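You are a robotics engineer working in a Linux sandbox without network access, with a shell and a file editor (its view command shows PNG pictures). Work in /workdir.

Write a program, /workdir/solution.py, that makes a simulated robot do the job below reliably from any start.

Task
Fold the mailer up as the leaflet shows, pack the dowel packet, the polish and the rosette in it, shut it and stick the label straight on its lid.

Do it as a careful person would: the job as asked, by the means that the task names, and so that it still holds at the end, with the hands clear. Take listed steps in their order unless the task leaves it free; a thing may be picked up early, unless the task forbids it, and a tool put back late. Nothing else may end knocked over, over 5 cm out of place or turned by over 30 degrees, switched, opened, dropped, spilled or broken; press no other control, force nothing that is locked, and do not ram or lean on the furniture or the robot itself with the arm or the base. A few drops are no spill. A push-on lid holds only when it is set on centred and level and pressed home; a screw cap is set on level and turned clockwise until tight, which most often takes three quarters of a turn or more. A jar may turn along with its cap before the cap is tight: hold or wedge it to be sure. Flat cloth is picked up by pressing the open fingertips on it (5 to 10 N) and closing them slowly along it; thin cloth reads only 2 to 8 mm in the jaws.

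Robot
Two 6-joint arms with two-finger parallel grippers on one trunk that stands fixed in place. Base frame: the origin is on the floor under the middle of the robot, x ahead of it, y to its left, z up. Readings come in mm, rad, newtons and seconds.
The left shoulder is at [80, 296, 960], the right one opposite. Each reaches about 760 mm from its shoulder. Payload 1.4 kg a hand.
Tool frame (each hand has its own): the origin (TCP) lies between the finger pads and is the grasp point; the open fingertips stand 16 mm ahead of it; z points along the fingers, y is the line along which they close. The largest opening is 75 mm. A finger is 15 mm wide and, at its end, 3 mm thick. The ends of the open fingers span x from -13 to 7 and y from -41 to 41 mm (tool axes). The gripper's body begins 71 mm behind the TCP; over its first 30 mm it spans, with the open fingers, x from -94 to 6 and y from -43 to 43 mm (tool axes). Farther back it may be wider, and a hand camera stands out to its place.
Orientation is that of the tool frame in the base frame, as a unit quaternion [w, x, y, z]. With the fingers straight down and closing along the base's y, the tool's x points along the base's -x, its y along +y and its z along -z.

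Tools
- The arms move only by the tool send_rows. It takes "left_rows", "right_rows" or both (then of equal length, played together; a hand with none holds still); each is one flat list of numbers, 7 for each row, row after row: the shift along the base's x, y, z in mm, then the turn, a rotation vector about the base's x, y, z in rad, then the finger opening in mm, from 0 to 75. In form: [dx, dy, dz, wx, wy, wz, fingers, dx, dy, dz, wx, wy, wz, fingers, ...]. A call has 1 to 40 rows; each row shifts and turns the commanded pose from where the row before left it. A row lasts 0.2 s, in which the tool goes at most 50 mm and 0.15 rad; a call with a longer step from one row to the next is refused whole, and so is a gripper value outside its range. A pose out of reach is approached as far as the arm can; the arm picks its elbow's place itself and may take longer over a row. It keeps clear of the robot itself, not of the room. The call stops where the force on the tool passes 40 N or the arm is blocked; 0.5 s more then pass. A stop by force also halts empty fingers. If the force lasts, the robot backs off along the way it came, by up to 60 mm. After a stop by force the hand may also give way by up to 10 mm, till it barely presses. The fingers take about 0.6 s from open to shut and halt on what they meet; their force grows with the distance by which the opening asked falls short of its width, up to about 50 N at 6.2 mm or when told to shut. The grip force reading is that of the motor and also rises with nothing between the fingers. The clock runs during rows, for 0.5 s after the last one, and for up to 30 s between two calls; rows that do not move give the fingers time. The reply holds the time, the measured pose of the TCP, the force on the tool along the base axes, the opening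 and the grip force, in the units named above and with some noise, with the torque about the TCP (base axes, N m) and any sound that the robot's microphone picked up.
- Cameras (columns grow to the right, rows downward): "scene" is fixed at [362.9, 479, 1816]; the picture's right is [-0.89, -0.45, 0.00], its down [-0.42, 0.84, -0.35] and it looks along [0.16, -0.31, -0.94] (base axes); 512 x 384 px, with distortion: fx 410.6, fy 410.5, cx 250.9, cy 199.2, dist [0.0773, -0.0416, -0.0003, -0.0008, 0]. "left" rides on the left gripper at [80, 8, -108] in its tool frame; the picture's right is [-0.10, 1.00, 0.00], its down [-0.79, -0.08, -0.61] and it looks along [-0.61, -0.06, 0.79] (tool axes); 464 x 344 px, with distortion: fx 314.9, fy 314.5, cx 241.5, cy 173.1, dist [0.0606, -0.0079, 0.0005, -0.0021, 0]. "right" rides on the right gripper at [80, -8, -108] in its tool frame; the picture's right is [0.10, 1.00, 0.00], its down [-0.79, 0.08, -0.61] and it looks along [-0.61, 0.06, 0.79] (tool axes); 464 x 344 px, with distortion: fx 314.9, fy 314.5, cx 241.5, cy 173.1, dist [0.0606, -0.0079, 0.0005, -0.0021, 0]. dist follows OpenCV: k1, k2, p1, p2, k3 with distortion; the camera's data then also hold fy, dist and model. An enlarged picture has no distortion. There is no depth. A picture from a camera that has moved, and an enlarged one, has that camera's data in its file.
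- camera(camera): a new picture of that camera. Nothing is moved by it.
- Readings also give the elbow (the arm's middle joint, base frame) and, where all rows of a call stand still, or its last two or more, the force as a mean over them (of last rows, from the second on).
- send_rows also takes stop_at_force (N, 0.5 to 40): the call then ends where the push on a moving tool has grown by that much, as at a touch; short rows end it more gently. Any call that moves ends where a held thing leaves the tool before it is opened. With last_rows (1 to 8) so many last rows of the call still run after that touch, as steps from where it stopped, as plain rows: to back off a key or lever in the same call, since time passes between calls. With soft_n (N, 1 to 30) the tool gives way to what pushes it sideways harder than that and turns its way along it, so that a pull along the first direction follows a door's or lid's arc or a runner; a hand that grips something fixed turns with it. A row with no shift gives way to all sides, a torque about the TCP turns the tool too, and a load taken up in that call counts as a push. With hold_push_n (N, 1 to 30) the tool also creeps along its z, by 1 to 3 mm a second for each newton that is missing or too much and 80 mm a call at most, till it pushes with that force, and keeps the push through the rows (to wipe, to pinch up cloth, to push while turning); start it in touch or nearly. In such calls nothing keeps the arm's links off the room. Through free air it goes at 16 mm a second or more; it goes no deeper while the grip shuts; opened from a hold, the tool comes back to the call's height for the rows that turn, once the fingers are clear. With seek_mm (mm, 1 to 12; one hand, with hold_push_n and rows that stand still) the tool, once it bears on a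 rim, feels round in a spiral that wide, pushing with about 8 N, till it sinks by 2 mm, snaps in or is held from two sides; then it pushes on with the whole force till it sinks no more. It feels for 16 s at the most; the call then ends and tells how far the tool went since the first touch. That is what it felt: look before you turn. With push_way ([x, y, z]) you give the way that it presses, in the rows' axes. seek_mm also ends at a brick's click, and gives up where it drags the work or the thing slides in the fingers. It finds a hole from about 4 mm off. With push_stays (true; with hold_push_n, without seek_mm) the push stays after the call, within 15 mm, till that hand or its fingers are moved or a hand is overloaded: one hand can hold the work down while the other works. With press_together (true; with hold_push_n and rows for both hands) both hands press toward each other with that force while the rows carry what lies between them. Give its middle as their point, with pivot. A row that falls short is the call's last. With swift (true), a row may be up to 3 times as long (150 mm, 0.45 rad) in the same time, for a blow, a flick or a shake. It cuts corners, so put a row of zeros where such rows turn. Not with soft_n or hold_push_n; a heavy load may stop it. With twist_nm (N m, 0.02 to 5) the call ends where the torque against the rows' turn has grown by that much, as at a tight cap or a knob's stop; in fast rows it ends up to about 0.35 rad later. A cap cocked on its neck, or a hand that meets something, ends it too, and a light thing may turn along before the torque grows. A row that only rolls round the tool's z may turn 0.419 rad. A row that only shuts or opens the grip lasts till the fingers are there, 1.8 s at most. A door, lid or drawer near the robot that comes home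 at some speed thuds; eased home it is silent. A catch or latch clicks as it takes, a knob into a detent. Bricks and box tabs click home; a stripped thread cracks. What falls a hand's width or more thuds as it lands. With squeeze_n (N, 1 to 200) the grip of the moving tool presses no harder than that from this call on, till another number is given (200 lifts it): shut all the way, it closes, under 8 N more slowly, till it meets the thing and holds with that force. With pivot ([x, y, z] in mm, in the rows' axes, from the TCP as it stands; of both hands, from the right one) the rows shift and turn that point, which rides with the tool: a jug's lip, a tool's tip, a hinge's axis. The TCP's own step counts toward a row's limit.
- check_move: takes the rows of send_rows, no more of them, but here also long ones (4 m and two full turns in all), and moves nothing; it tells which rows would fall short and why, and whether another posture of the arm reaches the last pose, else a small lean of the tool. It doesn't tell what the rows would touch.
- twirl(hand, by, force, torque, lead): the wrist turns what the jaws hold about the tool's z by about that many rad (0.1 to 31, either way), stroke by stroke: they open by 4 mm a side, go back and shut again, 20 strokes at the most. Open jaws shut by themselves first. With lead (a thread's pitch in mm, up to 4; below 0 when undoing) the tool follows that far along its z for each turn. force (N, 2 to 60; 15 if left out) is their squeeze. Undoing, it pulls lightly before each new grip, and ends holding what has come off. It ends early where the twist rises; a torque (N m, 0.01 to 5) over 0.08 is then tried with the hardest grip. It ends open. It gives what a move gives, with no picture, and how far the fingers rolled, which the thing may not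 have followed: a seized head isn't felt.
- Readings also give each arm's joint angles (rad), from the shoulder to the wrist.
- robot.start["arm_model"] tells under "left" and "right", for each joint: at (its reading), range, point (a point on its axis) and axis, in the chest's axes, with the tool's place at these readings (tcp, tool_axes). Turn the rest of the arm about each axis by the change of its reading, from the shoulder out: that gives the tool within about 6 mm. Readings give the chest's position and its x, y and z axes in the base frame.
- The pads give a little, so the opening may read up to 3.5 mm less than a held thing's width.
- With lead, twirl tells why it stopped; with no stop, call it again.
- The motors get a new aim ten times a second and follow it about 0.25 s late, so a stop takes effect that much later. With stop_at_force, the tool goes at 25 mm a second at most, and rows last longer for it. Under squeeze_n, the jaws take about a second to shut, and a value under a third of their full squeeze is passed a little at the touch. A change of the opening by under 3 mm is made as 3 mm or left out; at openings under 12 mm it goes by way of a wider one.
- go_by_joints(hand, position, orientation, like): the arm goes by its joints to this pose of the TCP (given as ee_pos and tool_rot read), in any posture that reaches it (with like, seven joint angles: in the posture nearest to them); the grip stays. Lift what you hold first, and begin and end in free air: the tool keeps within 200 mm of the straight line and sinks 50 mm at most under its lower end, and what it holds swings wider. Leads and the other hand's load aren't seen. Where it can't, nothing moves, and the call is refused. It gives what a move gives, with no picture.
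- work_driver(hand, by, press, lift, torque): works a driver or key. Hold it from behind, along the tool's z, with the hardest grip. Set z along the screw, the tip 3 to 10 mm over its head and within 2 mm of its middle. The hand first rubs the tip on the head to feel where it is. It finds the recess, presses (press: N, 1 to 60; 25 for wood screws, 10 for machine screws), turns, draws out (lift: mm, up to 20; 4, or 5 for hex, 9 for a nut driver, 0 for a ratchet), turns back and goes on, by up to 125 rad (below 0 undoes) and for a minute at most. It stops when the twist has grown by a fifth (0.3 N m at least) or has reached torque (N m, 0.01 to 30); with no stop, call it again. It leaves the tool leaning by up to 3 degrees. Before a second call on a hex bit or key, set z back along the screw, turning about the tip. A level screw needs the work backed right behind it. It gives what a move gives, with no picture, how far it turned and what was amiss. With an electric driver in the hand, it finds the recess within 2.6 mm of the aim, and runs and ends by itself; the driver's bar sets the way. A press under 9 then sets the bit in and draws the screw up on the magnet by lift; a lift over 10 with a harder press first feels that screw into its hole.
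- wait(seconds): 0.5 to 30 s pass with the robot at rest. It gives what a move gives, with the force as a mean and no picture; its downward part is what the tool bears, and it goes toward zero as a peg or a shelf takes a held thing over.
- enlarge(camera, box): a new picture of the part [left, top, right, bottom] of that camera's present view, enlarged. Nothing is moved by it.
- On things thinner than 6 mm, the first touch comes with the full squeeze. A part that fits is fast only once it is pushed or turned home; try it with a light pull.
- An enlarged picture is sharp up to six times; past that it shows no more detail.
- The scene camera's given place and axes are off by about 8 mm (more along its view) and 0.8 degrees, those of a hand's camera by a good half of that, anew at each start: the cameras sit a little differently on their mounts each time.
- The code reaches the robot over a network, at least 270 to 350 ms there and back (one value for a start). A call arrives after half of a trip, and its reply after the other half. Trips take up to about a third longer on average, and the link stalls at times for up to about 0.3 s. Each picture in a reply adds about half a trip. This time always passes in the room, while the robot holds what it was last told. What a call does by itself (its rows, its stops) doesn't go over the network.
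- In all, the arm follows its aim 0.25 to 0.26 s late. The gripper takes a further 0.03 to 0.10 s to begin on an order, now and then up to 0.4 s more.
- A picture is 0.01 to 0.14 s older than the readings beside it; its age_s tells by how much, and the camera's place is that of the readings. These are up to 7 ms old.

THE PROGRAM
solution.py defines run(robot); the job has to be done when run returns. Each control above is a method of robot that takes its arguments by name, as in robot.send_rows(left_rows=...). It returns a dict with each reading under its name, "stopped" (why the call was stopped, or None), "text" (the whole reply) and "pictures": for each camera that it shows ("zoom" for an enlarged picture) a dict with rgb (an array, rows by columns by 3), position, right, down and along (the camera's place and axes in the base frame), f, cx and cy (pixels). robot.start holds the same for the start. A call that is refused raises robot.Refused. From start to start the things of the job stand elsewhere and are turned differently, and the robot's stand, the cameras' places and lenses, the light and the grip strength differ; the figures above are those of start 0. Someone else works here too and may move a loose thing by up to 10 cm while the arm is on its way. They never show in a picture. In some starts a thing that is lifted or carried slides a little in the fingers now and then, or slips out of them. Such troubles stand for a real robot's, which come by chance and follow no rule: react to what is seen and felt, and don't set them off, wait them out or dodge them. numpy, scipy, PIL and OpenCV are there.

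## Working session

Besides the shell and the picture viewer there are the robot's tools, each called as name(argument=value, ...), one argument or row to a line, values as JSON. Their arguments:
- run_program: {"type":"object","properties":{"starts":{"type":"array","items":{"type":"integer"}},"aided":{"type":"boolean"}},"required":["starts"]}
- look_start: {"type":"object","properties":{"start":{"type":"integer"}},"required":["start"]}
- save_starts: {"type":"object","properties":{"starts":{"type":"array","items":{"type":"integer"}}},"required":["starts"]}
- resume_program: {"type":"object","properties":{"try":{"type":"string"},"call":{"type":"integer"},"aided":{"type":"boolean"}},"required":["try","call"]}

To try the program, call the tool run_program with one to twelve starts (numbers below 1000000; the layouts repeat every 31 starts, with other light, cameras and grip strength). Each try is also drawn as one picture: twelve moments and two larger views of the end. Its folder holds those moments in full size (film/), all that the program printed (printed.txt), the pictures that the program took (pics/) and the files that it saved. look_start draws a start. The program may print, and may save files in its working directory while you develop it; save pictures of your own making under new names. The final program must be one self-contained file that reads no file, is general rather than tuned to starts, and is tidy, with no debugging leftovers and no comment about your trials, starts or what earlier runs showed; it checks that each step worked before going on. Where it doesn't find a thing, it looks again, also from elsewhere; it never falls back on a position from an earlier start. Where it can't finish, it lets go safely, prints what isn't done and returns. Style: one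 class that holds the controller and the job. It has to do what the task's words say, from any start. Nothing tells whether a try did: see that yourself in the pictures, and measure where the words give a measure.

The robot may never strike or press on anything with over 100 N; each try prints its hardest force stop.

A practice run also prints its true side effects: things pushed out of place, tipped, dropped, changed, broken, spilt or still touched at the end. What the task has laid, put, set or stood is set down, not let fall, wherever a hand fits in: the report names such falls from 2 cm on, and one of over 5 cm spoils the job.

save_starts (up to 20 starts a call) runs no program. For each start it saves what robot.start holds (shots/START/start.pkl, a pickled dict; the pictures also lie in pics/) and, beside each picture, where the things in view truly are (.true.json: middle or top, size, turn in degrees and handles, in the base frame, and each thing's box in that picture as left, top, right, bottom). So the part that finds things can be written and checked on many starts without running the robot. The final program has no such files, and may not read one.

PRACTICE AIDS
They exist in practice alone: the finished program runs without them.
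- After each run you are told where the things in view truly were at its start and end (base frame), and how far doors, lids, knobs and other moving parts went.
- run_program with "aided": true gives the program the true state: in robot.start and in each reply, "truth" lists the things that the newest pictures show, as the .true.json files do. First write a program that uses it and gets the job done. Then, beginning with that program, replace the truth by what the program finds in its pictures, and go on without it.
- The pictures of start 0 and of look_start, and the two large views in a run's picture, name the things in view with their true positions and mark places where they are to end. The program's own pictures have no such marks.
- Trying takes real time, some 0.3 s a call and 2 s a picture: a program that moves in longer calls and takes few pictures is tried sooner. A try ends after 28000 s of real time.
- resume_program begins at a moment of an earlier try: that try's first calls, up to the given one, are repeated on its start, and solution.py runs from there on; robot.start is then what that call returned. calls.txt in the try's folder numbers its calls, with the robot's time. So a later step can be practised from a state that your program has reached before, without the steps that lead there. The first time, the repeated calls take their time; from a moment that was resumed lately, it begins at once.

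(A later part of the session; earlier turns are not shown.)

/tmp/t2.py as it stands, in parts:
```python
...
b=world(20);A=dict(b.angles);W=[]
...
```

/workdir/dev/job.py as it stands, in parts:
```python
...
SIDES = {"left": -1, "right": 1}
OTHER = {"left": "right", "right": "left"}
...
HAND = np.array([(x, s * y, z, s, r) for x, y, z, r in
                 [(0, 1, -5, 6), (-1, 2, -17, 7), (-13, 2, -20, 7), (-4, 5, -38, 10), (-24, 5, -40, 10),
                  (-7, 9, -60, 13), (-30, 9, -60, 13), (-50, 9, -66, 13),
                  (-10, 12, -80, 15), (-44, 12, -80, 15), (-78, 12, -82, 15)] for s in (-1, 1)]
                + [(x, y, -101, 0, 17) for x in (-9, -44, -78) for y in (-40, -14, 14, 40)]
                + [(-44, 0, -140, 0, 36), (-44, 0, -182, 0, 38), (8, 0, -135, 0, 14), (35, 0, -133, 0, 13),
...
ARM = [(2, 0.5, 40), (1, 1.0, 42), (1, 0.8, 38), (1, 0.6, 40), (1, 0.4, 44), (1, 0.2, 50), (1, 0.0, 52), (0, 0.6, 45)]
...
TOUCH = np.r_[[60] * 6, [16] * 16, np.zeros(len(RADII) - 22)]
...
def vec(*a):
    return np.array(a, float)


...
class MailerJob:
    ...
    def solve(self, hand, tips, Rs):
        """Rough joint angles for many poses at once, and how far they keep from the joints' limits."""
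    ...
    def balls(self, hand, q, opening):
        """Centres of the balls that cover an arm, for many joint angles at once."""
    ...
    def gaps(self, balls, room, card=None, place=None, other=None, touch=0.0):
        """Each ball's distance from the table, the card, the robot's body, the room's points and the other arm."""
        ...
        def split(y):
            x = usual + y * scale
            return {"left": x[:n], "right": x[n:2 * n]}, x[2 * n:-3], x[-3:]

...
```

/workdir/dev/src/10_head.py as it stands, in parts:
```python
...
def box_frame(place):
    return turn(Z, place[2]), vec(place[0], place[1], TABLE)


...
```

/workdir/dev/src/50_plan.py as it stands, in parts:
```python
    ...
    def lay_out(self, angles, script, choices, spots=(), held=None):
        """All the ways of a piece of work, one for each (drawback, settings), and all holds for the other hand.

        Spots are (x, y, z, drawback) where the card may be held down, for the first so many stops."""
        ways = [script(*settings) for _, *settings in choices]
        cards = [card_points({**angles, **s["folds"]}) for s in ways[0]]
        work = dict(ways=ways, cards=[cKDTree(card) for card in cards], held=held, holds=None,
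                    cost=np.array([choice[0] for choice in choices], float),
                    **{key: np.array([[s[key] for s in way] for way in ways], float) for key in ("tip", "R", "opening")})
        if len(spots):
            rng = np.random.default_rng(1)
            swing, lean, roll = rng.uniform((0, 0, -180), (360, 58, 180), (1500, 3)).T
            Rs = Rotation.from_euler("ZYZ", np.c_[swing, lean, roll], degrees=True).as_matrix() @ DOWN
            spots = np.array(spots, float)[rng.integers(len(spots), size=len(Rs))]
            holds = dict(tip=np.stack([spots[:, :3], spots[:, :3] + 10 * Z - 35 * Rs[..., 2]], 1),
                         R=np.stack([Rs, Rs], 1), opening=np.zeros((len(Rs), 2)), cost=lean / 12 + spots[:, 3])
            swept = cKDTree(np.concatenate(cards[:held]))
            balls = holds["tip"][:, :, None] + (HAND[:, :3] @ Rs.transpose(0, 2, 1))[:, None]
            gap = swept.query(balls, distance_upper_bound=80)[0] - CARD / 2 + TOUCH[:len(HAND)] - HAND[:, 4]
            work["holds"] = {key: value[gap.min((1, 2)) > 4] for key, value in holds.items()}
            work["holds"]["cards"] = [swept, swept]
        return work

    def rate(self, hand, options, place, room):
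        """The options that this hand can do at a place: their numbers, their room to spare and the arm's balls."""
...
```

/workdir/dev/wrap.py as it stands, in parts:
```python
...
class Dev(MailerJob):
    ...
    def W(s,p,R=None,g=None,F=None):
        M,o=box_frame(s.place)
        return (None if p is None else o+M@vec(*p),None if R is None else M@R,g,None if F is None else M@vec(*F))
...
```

```bash
cd /workdir; cat dev/wrap.py dev/exp.py dev/off.py dev/mont.py dev/build.sh; cat /tmp/t2.py; cat solution.py
```

```text
import pickle,json,sys,os,time,traceback,glob,subprocess
from job import *
def fmt(x):
    if isinstance(x,(np.ndarray,float,np.floating)): return np.round(x,1).tolist()
    return x
LOC={'mailer':(0,0),'mailer back wall':(0,78.2),'mailer front wall':(0,-77.8),'mailer lid':(0,154.4)}
for s_,n_ in((1,'right'),(-1,'left')):
    for k_,v_ in{'back ear':(112,76.7),'front ear':(112.2,-76.6),'inner wall':(178.8,0),'outer wall':(120,0),'wall top':(149.8,0),'lid wing':(101,155.4)}.items():LOC[f'mailer {n_} {k_}']=(s_*v_[0],v_[1])
def truepose(T):
    T=[t for t in T if t['name'] in LOC and t['centre'][2]<743]
    a=np.array([complex(*LOC[t['name']]) for t in T]);b=np.array([complex(*t['centre'][:2]) for t in T])
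    z=((b-b.mean())*np.conj(a-a.mean())).sum();z/=abs(z);o=b.mean()-z*a.mean();return vec(o.real,o.imag,np.degrees(np.angle(z)))
STD={'time','chest position','chest axes'}|{h+'_'+k for h in SIDES for k in('ee_pos','tool_rot','wrist_force','moment','gripper_width','grip_force','joint angles','elbow')}
def short(n): return ''.join(w[0] for w in n.split())
def pname(t): return t['name'][7:].replace('lid wing','wing').replace('lid tuck','tuck').replace('tuck flap','tuck')
class Dev(MailerJob):
    def __init__(s,robot,resume=None):
        f=open('log.txt','w')
        if resume:
            s.__dict__.update(pickle.load(open(glob.glob(f'/workdir/runs/{resume[0]}*/st_{resume[1]}.pkl')[0],'rb')));s.robot=robot
        else:
            s.n=0;s.truth={};s.fresh=[];super().__init__(robot);s.upd(robot.start)
        s.f=f;s.keep=True
    def upd(s,r):
        if r.get('truth'): s.fresh=[t['name'] for t in r['truth']]
        for t in r.get('truth') or []: s.truth[t['name']]=t
    def say(s,*a): print(f'[{s.n}]',*map(fmt,a),file=s.f,flush=True)
    note=say
    def mark(s,name=''):
        pickle.dump({k:v for k,v in s.__dict__.items() if k not in('robot','f')},open(f'st_{s.n}.pkl','wb'));s.say('MARK',name,'t',s.now['time'])
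    def call(s,name,**k):
        r=super().call(name,**k);s.n+=1;s.upd(r)
        if name=='send_rows' and getattr(s,'verbose',0):
            for h in SIDES:
                if h+'_rows' in k: s.say('lag',h[0],len(k[h+'_rows'])//7,np.degrees(s.command[h]-s.joints(h)),'cart',s.forward(h,s.command[h])[0]-r[h+'_ee_pos'],'model',s.forward(h,np.array(r[h+'_joint angles'])[JOINTS])[0]-r[h+'_ee_pos'],'q',np.degrees(s.joints(h)).round())
        if name=='send_rows' and getattr(s,'verbose',0)>1 and s.n in(13,15): s.say(r['text'],[(k,v) for k,v in r.items() if k not in STD|{'text','truth','pictures'}]);s.say([np.degrees(a).round().tolist() for a in s.lastplan])
        if r.get('stopped'): s.say('STOPPED',r['stopped'])
        for l in r['text'].split('\n'):
            if name=='send_rows' and l.split(':')[0] not in STD and 'joints allow' not in l and 'mean force' not in l and 'stops so far' not in l and 'stopped in' not in l: s.say('TEXT',l[:300])
        return r
    def play(s,plans,**k):
        s.lastplan=[a for a,_ in list(plans.values())[0]]
        return super().play(plans,**k)
    def look(s,hand=None,box=None):
        pic=super().look(hand,box)
        if s.keep:
            name=f"p{s.n:04d}{(hand or 's')[0]}"
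            cv2.imwrite(name+'.png',pic['rgb'][:,:,::-1])
            d={k:v for k,v in pic.items() if k not in('rgb','warmth','light','hidden')}
            d.update(hidden=cv2.imencode('.png',pic['hidden'])[1],truth={n:s.truth[n] for n in s.fresh},place=s.place,angles=dict(s.angles),poses={h:(*s.pose(h),s.width(h),s.links(h)) for h in SIDES})
            pickle.dump(d,open(name+'.pic','wb'))
        return pic
    def tang(s):
        return ' '.join(short(pname(t))+'='+str(int(t['now'])) for t in s.truth.values() if t.get('now') and t['name'] in s.fresh)
    def take_truth(s):
        for t in s.truth.values():
            if 'now' in t and pname(t) in s.angles and t['name'] in s.fresh: s.angles[pname(t)]=float(t['now'])
    def st(s,h,tag=''):
        p,R=s.pose(h);g,G=s.goal(h);M,o=box_frame(s.place)
        s.say(tag,h[0],'tipM',(p-o)@M,'err',(p-g)@M,'rerr',np.degrees(np.linalg.norm(log(R@G.T))),'F',s.force(h)@M,'g',s.width(h))
    def tq(s,h,tag=''):
        q=s.joints(h);p,R,pts,ax=s.forward(h,q);J=np.vstack([cross(ax,p-pts).T/1000,ax.T]);t=-J.T@np.r_[s.force(h),s.now[h+'_moment']];lag=s.command[h]-q
        s.say(tag,h[0],'lag',np.degrees(lag),'tq',np.round(t,2).tolist(),'K',(t/lag).round().tolist(),'F',s.force(h))
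    def W(s,p,R=None,g=None,F=None):
        M,o=box_frame(s.place)
        return (None if p is None else o+M@vec(*p),None if R is None else M@R,g,None if F is None else M@vec(*F))
    def snap(s,name='',p=(0,0,20),w=420):
        pic=s.zoom(s.W(p)[0],w);t=s.truth.get('mailer inside');s.say(name,s.tang(),'| in',t and (t.get('top'),t['yaw']));return pic
def loadpic(f):
    d=pickle.load(open(f[:-4]+'.pic','rb'));d['rgb']=cv2.imread(f[:-4]+'.png')[:,:,::-1].copy();d['hidden']=cv2.imdecode(d['hidden'],0)
    rgb=cv2.GaussianBlur(d['rgb'].astype(np.float32),(0,0),.7);d['warmth']=1.25*rgb[...,0]-rgb[...,2];d['light']=100*np.log(rgb.mean(2)+20)
    return d
def loadstate(run,n):
    s=Dev.__new__(Dev);s.__dict__.update(pickle.load(open(glob.glob(f'/workdir/runs/{run}*/st_{n}.pkl')[0],'rb')));s.f=sys.stdout;return s

from wrap import *
def touch(b,h,p,R,op):
    b.go(h,*b.at(p+40*Z,R,op)[:3]);b.move(h,b.at(p+8*Z),step=6,exact=.6)
    for z in (3,1,-.5,-2,-3.5,-5,-7):
        b.move(h,b.at(p+z*Z),step=3,rest=1)
        if b.force(h)[2]>3.: break
    z=b.tip(h)[2];b.move(h,b.at(p+(z-1)*Z));b.st(h,'touch');return z
def load(b,h):
    J=b.true_pose(h,b.joints(h))[2][:3];t=STIFFNESS*(b.command[h]-b.joints(h)-b.way[h]*FRICTION);w=1/(STIFFNESS*FRICTION)
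    return np.linalg.lstsq(J.T*w[:,None],t*w,rcond=None)[0]@box_frame(b.place)[0]
def normal(b,name,a): return panel_frames({**b.angles,name:a})[name][0][:,2]
def spot(b,name,across,a,r,tilt):
    L=PANELS[name]['length'];rel=90-tilt-a+8
    return b.on_flap(name,across,a,r,2.5+(L-r)*np.tan(np.radians(np.clip(rel,0,60))))
def swing(b,h,name,across,r,angles,tilt,F,lean=0,flip=-1,slope=0,pics=()):
    M=box_frame(b.place)[0];push=-PANELS[name]['out'];last=angles[0]
    for a in angles:
        t=tilt(a);n=normal(b,name,a);p=spot(b,name,across,a,r,t);F=max(0,F+slope*(a-last));last=a
        rep=b.move(h,b.at(p,pusher(push,t,lean,flip),force=F*n),step=5,rest=1)
        e=p-b.tip(h);J=b.true_pose(h,b.aim[h])[2][:3].T@M@n;c=J@(J/STIFFNESS)
        if a in pics: b.look(h)
        b.say(a,'F',F,'en',e@n,'er',e@cross(n,PANELS[name]['axis']),'c',c,'load',load(b,h),'read',-b.force(h)@M,b.tang() if a in pics else '')
        if rep['stopped']: break
        F+=.8*(e@n)/c
    return F
from wrap import *
class Fake:
    class Refused(Exception): pass
    def __init__(s,i): s.start=pickle.load(open(f'/workdir/shots/{i}/start.pkl','rb'))
    def camera(s,camera): return dict(pictures={camera:dict(s.start['pictures'][camera])})
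    def enlarge(s,camera,box):
        p=dict(s.start['pictures'][camera]);p['rgb']=p['rgb'];return dict(pictures={'zoom':p})
def fake(i):
    b=MailerJob(Fake(i));T=json.load(open(glob.glob(f'/workdir/shots/{i}/pics/*scene*.true.json')[0]))
    return b,{t['name']:t for t in (T if isinstance(T,list) else T['things'])}
def sheet(ims,n,name='a'):
    ims=list(ims)
    while len(ims)%n: ims.append(ims[0]*0)
    cv2.imwrite(f'/workdir/pics/{name}.png',np.vstack([np.hstack(ims[i:i+n]) for i in range(0,len(ims),n)]))
LAY=pickle.load(open('/workdir/dev/layouts.pkl','rb'))
def world(i):
    b,T=fake(i);L=LAY[i];b.place=L['place'].copy();b.edge=L['edge'];b.end=L['end'];c=L['clutter'];b.clutter=c[(c[:,0]>b.edge+360)|((c[:,1]>380)&(c[:,2]<770)&(c[:,0]>b.edge+120))]
    b.note=lambda *a:print('   ',*map(fmt,a))
    if 'label' in T: b.note_label((vec(*T['label']['centre']),T['label']['yaw']-90))
    else: b.note_label((vec(T['label feeder']['centre'][0]-43,T['label feeder']['centre'][1],815),180))
    b.things={n:dict(middle=vec(*T[n]['centre']),yaw=T[n]['yaw'],points=block(T[n]['centre'],THINGS[n],T[n]['yaw'])) for n in THINGS if n in T}
    return b
import sys,cv2,numpy as np,glob,os
# mont.py run pattern cols width
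d=sorted(glob.glob('/workdir/runs/*'))[-1] if sys.argv[1]=='-' else glob.glob(f'/workdir/runs/{sys.argv[1]}*')[0]
fs=[f for p in sys.argv[2].split(',') for f in sorted(glob.glob(d+'/'+p+'.png'))];n=int(sys.argv[3]);w=int(sys.argv[4])
ims=[]
for f in fs:
    i=cv2.resize(cv2.imread(f),(w,w*3//4),interpolation=cv2.INTER_AREA if w<464 else cv2.INTER_CUBIC)
    i=(255*(i/255.)**.75).astype(np.uint8)
    cv2.putText(i,os.path.basename(f)[:-4],(3,14),0,.5,(0,255,255),1);ims.append(i)
while len(ims)%n: ims.append(ims[0]*0)
cv2.imwrite('/workdir/pics/a.png',np.vstack([np.hstack(ims[i:i+n]) for i in range(0,len(ims),n)]))
print(d,len(fs))
#!/bin/sh
cat /workdir/dev/src/*.py > /workdir/dev/job.py
import sys; sys.path.insert(0,'/workdir/dev')
from off import *
b=world(20);A=dict(b.angles);W=[]
def add(tag,f,**upd):
    t=time.time();w=f(dict(A));W.append((tag,w));A.update({k.replace('_',' '):v for k,v in upd.items()});print(tag,round(time.time()-t,1),len(w['ways']),len(w['holds']['tip']),w['held'])
add('scoop back',lambda a:b.scoop_work(a,'back wall'),back_wall=10)
add('tuck',lambda a:b.swing_work(a,'tuck',112),tuck=58)
add('back1',lambda a:b.swing_work(a,'back wall',95),back_wall=50)
add('back2',lambda a:b.swing_work(a,'back wall',164),back_wall=88)
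add('notch',lambda a:b.notch_work(a),front_wall=12)
add('front',lambda a:b.swing_work(a,'front wall',165),front_wall=90)
for s in SIDES:
  for e in('front','back'): add(s+e,lambda a:b.pinch_work(a,f'{s} {e} ear',160),**{f'{s} {e} ear':90})
for s in SIDES:
  add('scoop '+s,lambda a:b.scoop_work(a,s+' outer wall'),**{s+' outer wall':12})
  add('roll '+s,lambda a:b.roll_work(a,s),**{s+' outer wall':90,s+' wall top':90,s+' inner wall':90})
for s in SIDES: add(s+' wing',lambda a:b.pinch_work(a,f'{s} wing',170),**{f'{s} wing':95})
room=cKDTree([[2000,0,0]]);b.edge=200
P=[(x,y,a) for a,ys in((0,(100,250)),(-45,(150,)),(-90,(0,120,250))) for y in ys for x in(350,430,510)]
print(' '*12,*[f'{p[0]},{p[1]}'.rjust(7) for p in P])
for tag,w in W:
    t=time.time();r=[b.choose(w,vec(*p),room) for p in P]
    print(tag.ljust(12),*[(f"{p['hand'][0]}{p['score']:.0f}" if p else '-').rjust(7) for p in r],round((time.time()-t)/len(P),2))
import sys; sys.path.insert(0,'/workdir/dev')
from exp import *
def run(robot):
    b=Dev(robot,('032',92));h='left';M=box_frame(b.place)[0];name='left front ear'
    p=vec(-143,-72,0);R=pusher(X,30,0,-1)
    b.move(h,b.at(p+20*Z,R),exact=1);b.move(h,b.at(p+2*Z),step=4,exact=1);b.move(h,b.at(p+12*X+1*Z),step=3,rest=1);b.st(h)
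    ac=(vec(0,-72,0)-PANELS[name]['hinge'])@PANELS[name]['axis']
    tilt=lambda a:np.interp(a,(30,90,150),(30,25,5))
    A=[20,30,40,50,60,70,80,90,80,70,60,70,80,90,100,110,120,130,140,150,160,170,160,150,140,130,120,110,100]
    swing(b,h,name,ac,36,A,tilt,1,slope=.04,pics=(30,60,90,120,150,170))
    b.move(h,b.at(spot(b,name,ac,70,36,20)),step=6);b.look(h);b.say(b.tang());b.mark()
```

View /workdir/pics/leaf.png

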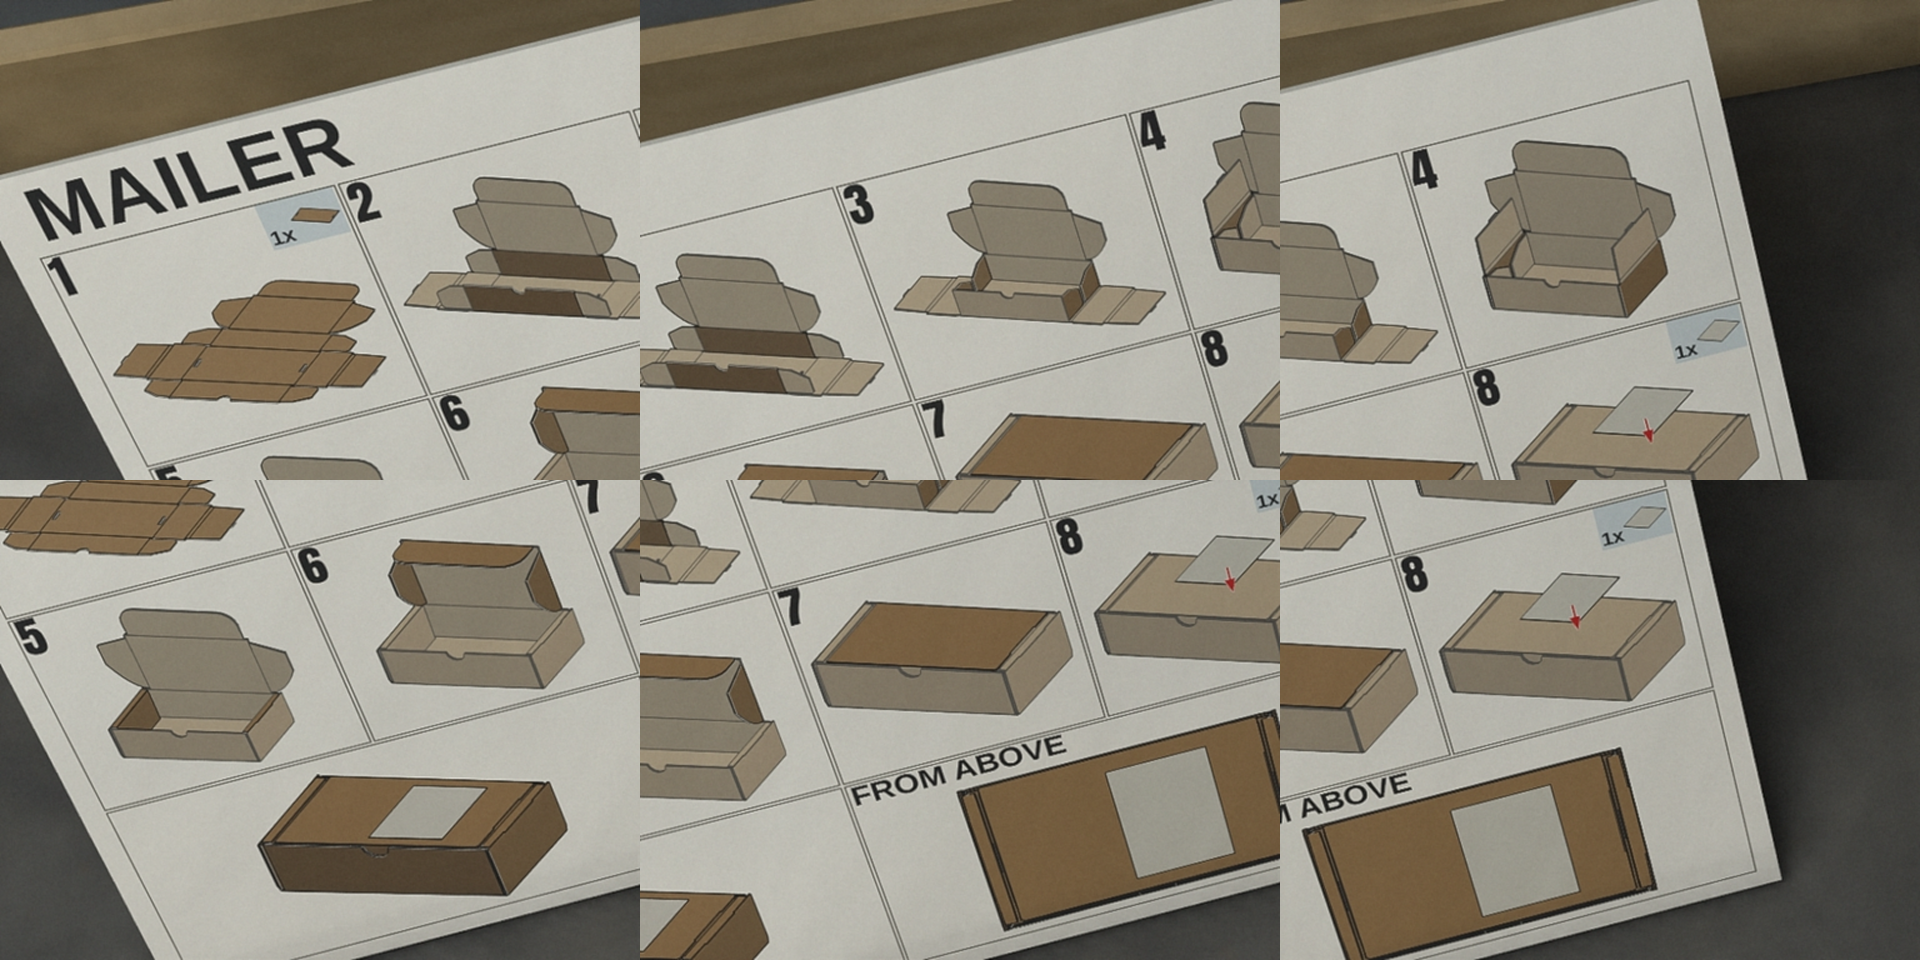

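```bash
cd /workdir; sh dev/build.sh; cat >> dev/off.py <<'EOF'
def diag(b,w,place,room=None,top=3):
    room=room or cKDTree([[2000,0,0]]);M,o=box_frame(place)
    for hand in SIDES:
        q,sl=b.solve(hand,o+w['tip']@M.T,M@w['R']);balls=b.balls(hand,q,w['opening'])
        G=np.stack([b.gaps(balls[:,i],room,c,place,touch=TOUCH) for i,c in enumerate(w['cards'])],1)
        sp=np.minimum(G.min((1,2)),80*sl.min(1)-2.6)
        for i in np.argsort(-sp)[:top]:
            s_,k=np.unravel_index(G[i].argmin(),G[i].shape);lo,hi=b.chain[hand]['range'].T;j=sl[i].argmin()
            print(hand,i,w.get('settings',[0]*999)[i],'gap',G[i].min().round(1),'stop',s_,'ball',k,HAND[k].tolist() if k<len(HAND) else ARM[k-len(HAND)],'at',((balls[i,s_,k]-o)@M).round(),'slack',sl[i].min().round(2),'stop',j,'joint',np.minimum(q[i,j]-lo,hi-q[i,j]).argmin())
        if w['holds']: print('  holds for',OTHER[hand],len(b.rate(OTHER[hand],w['holds'],place,room)[0]),'of',len(w['holds']['tip']))
EOF
sed -i 's/work = dict(ways=ways, cards/work = dict(settings=choices, ways=ways, cards/' dev/src/50_plan.py; sh dev/build.sh
cat > /tmp/t3.py <<'EOF'
exec(open('/tmp/t2.py').read().split('room=cKDTree')[0])
b.edge=200;W=dict(W)
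for tag in('notch','front','leftback','roll left'):
  for p in((430,120,-90),):
    print(tag,p);diag(b,W[tag],vec(*p))
print(np.degrees(b.chain['left']['range']).round())
EOF
python3 /tmp/t3.py
```

```text
scoop back 3.5 20 1080 None
tuck 2.1 60 1129 None
back1 0.9 60 149 None
back2 0.4 60 47 9
notch 2.3 18 189 None
front 1.2 60 21 9
leftfront 1.0 12 240 None
leftback 1.2 12 254 None
rightfront 1.1 12 249 None
rightback 1.1 12 264 None
scoop left 0.8 20 138 None
roll left 1.4 60 150 None
scoop right 1.0 20 133 None
roll right 2.1 60 123 None
left wing 1.5 12 207 None
right wing 1.1 12 206 None
notch (430, 120, -90)
left 15 (5.5, 0.25, 0, -1) gap 1.5 stop 6 ball 35 [-44.0, 0.0, -182.0, 0.0, 38.0] at [  0. -20. 198.] slack 0.61 stop 6 joint 3
left 13 (8.5, 0.25, -6, -1) gap 1.2 stop 6 ball 35 [-44.0, 0.0, -182.0, 0.0, 38.0] at [-19. -20. 197.] slack 0.68 stop 6 joint 3
left 17 (8.5, 0.25, 6, -1) gap 1.2 stop 6 ball 35 [-44.0, 0.0, -182.0, 0.0, 38.0] at [ 19. -20. 197.] slack 0.53 stop 6 joint 3
  holds for right 68 of 189
right 14 (5.5, 0.25, 0, 1) gap 9.4 stop 0 ball 39 [84.0, 0.0, -127.0, 0.0, 26.0] at [ -0. -16. 164.] slack -0.09 stop 6 joint 5
right 16 (8.5, 0.25, 6, 1) gap 9.7 stop 0 ball 39 [84.0, 0.0, -127.0, 0.0, 26.0] at [ 13. -16. 163.] slack -0.1 stop 6 joint 5
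right 10 (6.0, 0.5, 6, 1) gap 4.0 stop 6 ball 39 [84.0, 0.0, -127.0, 0.0, 26.0] at [ 13.  24. 120.] slack -0.16 stop 6 joint 5
  holds for left 116 of 189
front (430, 120, -90)
left 26 (3.5, -35, (35, 5), 15, 1) gap 16.8 stop 1 ball 35 [-44.0, 0.0, -182.0, 0.0, 38.0] at [ 125. -214.  139.] slack 0.5 stop 8 joint 3
left 24 (2.0, -35, (35, 5), 0, 1) gap 14.6 stop 9 ball 35 [-44.0, 0.0, -182.0, 0.0, 38.0] at [ 79. -30. 195.] slack 0.74 stop 1 joint 2
left 22 (3.5, -35, (35, 5), -15, 1) gap 11.3 stop 9 ball 34 [-44.0, 0.0, -140.0, 0.0, 36.0] at [ 41. -27. 161.] slack 0.48 stop 1 joint 2
  holds for right 7 of 21
right 27 (3.5, -35, (35, 5), 15, -1) gap 11.3 stop 9 ball 34 [-44.0, 0.0, -140.0, 0.0, 36.0] at [ 29. -27. 161.] slack 0.4 stop 9 joint 3
right 29 (5.5, -35, (35, 5), 35, -1) gap 5.6 stop 8 ball 30 [-78.0, -40.0, -101.0, 0.0, 17.0] at [ 29.   6. 159.] slack 0.84 stop 0 joint 2
right 59 (5.5, 35, (35, 5), 35, -1) gap 5.6 stop 8 ball 30 [-78.0, -40.0, -101.0, 0.0, 17.0] at [-41.   6. 159.] slack 0.56 stop 9 joint 1
  holds for left 12 of 21
leftback (430, 120, -90)
left 4 (0.0, 45, 0, 1) gap -3.7 stop 9 ball 39 [84.0, 0.0, -127.0, 0.0, 26.0] at [-94.  52. 177.] slack 0.13 stop 0 joint 3
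left 2 (0.6666666666666666, 35, 0, 1) gap 2.2 stop 1 ball 30 [-78.0, -40.0, -101.0, 0.0, 17.0] at [-246.  131.   19.] slack -0.1 stop 0 joint 3
left 6 (0.6666666666666666, 55, 0, 1) gap -11.0 stop 7 ball 39 [84.0, 0.0, -127.0, 0.0, 26.0] at [-82.  45. 180.] slack 0.25 stop 0 joint 3
  holds for right 59 of 254
right 10 (2.6666666666666665, 85, 0, 1) gap 11.0 stop 7 ball 8 [-24.0, -5.0, -40.0, -1.0, 10.0] at [ 36. -46.  49.] slack -0.3 stop 0 joint 3
right 8 (1.6666666666666667, 70, 0, 1) gap 5.4 stop 1 ball 14 [-50.0, -9.0, -66.0, -1.0, 13.0] at [ 45. -49.  56.] slack -0.3 stop 0 joint 3
right 11 (2.6666666666666665, 85, 0, -1) gap 1.4 stop 1 ball 35 [-44.0, 0.0, -182.0, 0.0, 38.0] at [ 39. -21. 193.] slack -0.38 stop 5 joint 5
  holds for left 103 of 254
roll left (430, 120, -90)
left 49 (3.0, -12, 45, 30, -1) gap -4.9 stop 11 ball 30 [-78.0, -40.0, -101.0, 0.0, 17.0] at [-63.   5. 180.] slack 0.65 stop 0 joint 4
left 59 (5.0, -12, 35, 30, -1) gap -4.9 stop 11 ball 30 [-78.0, -40.0, -101.0, 0.0, 17.0] at [-63.   5. 180.] slack 0.77 stop 12 joint 2
left 9 (3.0, 12, 45, 30, -1) gap -12.3 stop 11 ball 30 [-78.0, -40.0, -101.0, 0.0, 17.0] at [-63.  29. 180.] slack 0.66 stop 0 joint 4
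  holds for right 65 of 150
right 18 (5.0, 12, 35, 30, 1) gap -17.9 stop 13 ball 39 [84.0, 0.0, -127.0, 0.0, 26.0] at [-66.  14. 172.] slack -0.3 stop 0 joint 3
right 19 (5.0, 12, 35, 30, -1) gap -15.7 stop 0 ball 39 [84.0, 0.0, -127.0, 0.0, 26.0] at [  23. -252.   87.] slack -0.3 stop 0 joint 3
right 39 (5.0, 0, 35, 30, -1) gap -22.2 stop 0 ball 39 [84.0, 0.0, -127.0, 0.0, 26.0] at [  21. -258.   87.] slack -0.3 stop 0 joint 3
  holds for left 65 of 150
[[-148.  173.]
 [ -88.  118.]
 [   2.  175.]
 [ -88.   88.]
 [   2.  178.]
 [-118.  118.]]
```

```bash
cd /workdir; sed -i "/^add('tuck'/d" /tmp/t2.py; python3 /tmp/t2.py | tail -17; python3 /tmp/t3.py | tail -37
```

```text
right wing 1.8 12 242 None
             350,100 430,100 510,100 350,250 430,250 510,250 350,150 430,150 510,150   350,0   430,0   510,0 350,120 430,120 510,120 350,250 430,250 510,250
scoop back       l15     l14     l13     l12     l11      l8     l14     l10       -       -       -       -       -       -       -       -       -       - 0.25
back1             l2      l1      l0     l-1     l-2     l-4     l-2       -       -       -       -       -       -       -       -       -       -       - 0.04
back2            l-7     l-2     l-3    l-12     l-5     l-6     l-5       -       -       -       -       -       -       -       -       -       -       - 0.01
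notch            l-6       -       -     l-5     l-5       -     l-3     l-6       -       -       -       -       -     l-8     l-8       -     l-8     l-8 0.25
front             r2      r0       -     r-3      r1       -     r-6      r4      r4       -     l-1       -       -     r-2      r0       -       -      r0 0.1
leftfront         r1       -     l-6       -       -       -       -      l6      l3     l11     l11     l11     l11     l11     l10     l10     l10      l8 0.11
leftback           -       -       -       -       -       -       -       -       -       -       -       -       -       -       -       -       -       - 0.01
rightfront         -       -       -     l-4       -       -      r8       -       -     r11     r11     r11     r11     r11     r11     r11     r11      r2 0.2
rightback          -       -       -       -       -       -       -       -       -       -       -       -       -       -       -       -       -       - 0.01
scoop left         -      r8      l3       -      r2       -       -      l7      l2      l8     l11     l10      l8      l9      l7      l1      l1     l-0 0.08
roll left          -       -       -       -       -       -       -       -     l-4      l2      l2      l2      l2      l2      l2      l2      l2     l-3 0.11
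scoop right        -       -       -      l5       -       -     r11      r5       -      r8     r11     r11      r8     r11     r11      r8     r11       - 0.15
roll right         -       -       -       -       -       -      r1       -       -      r1      r1      r1      r1      r1      r1      r1       -       - 0.16
left wing          -       -      l6       -       -      l6     l10      l8      l8     l11     l12       -     l11       -       -      l3       -       - 0.1
right wing         -       -       -       -       -       -       -       -       -     r10     r11       -      r9      r9       -      r9      r9       - 0.05
right 14 (5.5, 0.25, 0, 1) gap 19.4 stop 6 ball 39 [84.0, 0.0, -127.0, 0.0, 26.0] at [ -0.   9. 136.] slack -0.09 stop 6 joint 5
right 16 (8.5, 0.25, 6, 1) gap 19.4 stop 6 ball 39 [84.0, 0.0, -127.0, 0.0, 26.0] at [ 13.   9. 136.] slack -0.1 stop 6 joint 5
right 10 (6.0, 0.5, 6, 1) gap 4.0 stop 6 ball 39 [84.0, 0.0, -127.0, 0.0, 26.0] at [ 13.  24. 120.] slack -0.16 stop 6 joint 5
  holds for left 163 of 271
front (430, 120, -90)
left 24 (2.0, -35, (35, 5), 0, 1) gap 19.4 stop 1 ball 35 [-44.0, 0.0, -182.0, 0.0, 38.0] at [  79. -223.  155.] slack 0.74 stop 1 joint 2
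left 54 (2.0, 35, (35, 5), 0, 1) gap 19.4 stop 1 ball 35 [-44.0, 0.0, -182.0, 0.0, 38.0] at [   9. -223.  155.] slack 0.46 stop 1 joint 2
left 22 (3.5, -35, (35, 5), -15, 1) gap 19.3 stop 0 ball 30 [-78.0, -40.0, -101.0, 0.0, 17.0] at [  84. -228.  124.] slack 0.48 stop 1 joint 2
  holds for right 12 of 34
right 27 (3.5, -35, (35, 5), 15, -1) gap 19.3 stop 0 ball 33 [-78.0, 40.0, -101.0, 0.0, 17.0] at [ -14. -228.  124.] slack 0.4 stop 9 joint 3
right 29 (5.5, -35, (35, 5), 35, -1) gap 17.9 stop 0 ball 33 [-78.0, 40.0, -101.0, 0.0, 17.0] at [  29. -234.  133.] slack 0.84 stop 0 joint 2
right 59 (5.5, 35, (35, 5), 35, -1) gap 14.7 stop 2 ball 39 [84.0, 0.0, -127.0, 0.0, 26.0] at [ 107. -126.   53.] slack 0.56 stop 9 joint 1
  holds for left 22 of 34
leftback (430, 120, -90)
left 4 (0.0, 45, 0, 1) gap -9.6 stop 9 ball 39 [84.0, 0.0, -127.0, 0.0, 26.0] at [-94.  52. 177.] slack 0.13 stop 0 joint 3
left 2 (0.6666666666666666, 35, 0, 1) gap 2.2 stop 1 ball 30 [-78.0, -40.0, -101.0, 0.0, 17.0] at [-246.  131.   19.] slack -0.1 stop 0 joint 3
left 3 (0.6666666666666666, 35, 0, -1) gap -14.0 stop 8 ball 28 [-44.0, 14.0, -101.0, 0.0, 17.0] at [-127.   60.  122.] slack 0.04 stop 0 joint 3
  holds for right 68 of 302
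right 10 (2.6666666666666665, 85, 0, 1) gap 11.0 stop 7 ball 8 [-24.0, -5.0, -40.0, -1.0, 10.0] at [ 36. -46.  49.] slack -0.3 stop 0 joint 3
right 8 (1.6666666666666667, 70, 0, 1) gap 5.4 stop 1 ball 14 [-50.0, -9.0, -66.0, -1.0, 13.0] at [ 45. -49.  56.] slack -0.3 stop 0 joint 3
right 11 (2.6666666666666665, 85, 0, -1) gap 5.2 stop 1 ball 8 [-24.0, -5.0, -40.0, -1.0, 10.0] at [ 31. -51.  51.] slack -0.38 stop 5 joint 5
  holds for left 136 of 302
roll left (430, 120, -90)
left 49 (3.0, -12, 45, 30, -1) gap 12.5 stop 14 ball 7 [-4.0, 5.0, -38.0, 1.0, 10.0] at [-101.  -28.   52.] slack 0.65 stop 0 joint 4
left 59 (5.0, -12, 35, 30, -1) gap 12.5 stop 14 ball 7 [-4.0, 5.0, -38.0, 1.0, 10.0] at [-101.  -28.   52.] slack 0.77 stop 12 joint 2
left 29 (3.0, 0, 45, 30, -1) gap 12.3 stop 14 ball 7 [-4.0, 5.0, -38.0, 1.0, 10.0] at [-101.  -16.   52.] slack 0.66 stop 0 joint 4
  holds for right 79 of 181
right 18 (5.0, 12, 35, 30, 1) gap 4.3 stop 13 ball 13 [-30.0, 9.0, -60.0, 1.0, 13.0] at [-42. -52.  57.] slack -0.3 stop 0 joint 3
right 19 (5.0, 12, 35, 30, -1) gap -15.7 stop 0 ball 39 [84.0, 0.0, -127.0, 0.0, 26.0] at [  23. -252.   87.] slack -0.3 stop 0 joint 3
right 39 (5.0, 0, 35, 30, -1) gap -22.2 stop 0 ball 39 [84.0, 0.0, -127.0, 0.0, 26.0] at [  21. -258.   87.] slack -0.3 stop 0 joint 3
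  holds for left 87 of 181
[[-148.  173.]
 [ -88.  118.]
 [   2.  175.]
 [ -88.   88.]
 [   2.  178.]
 [-118.  118.]]
```

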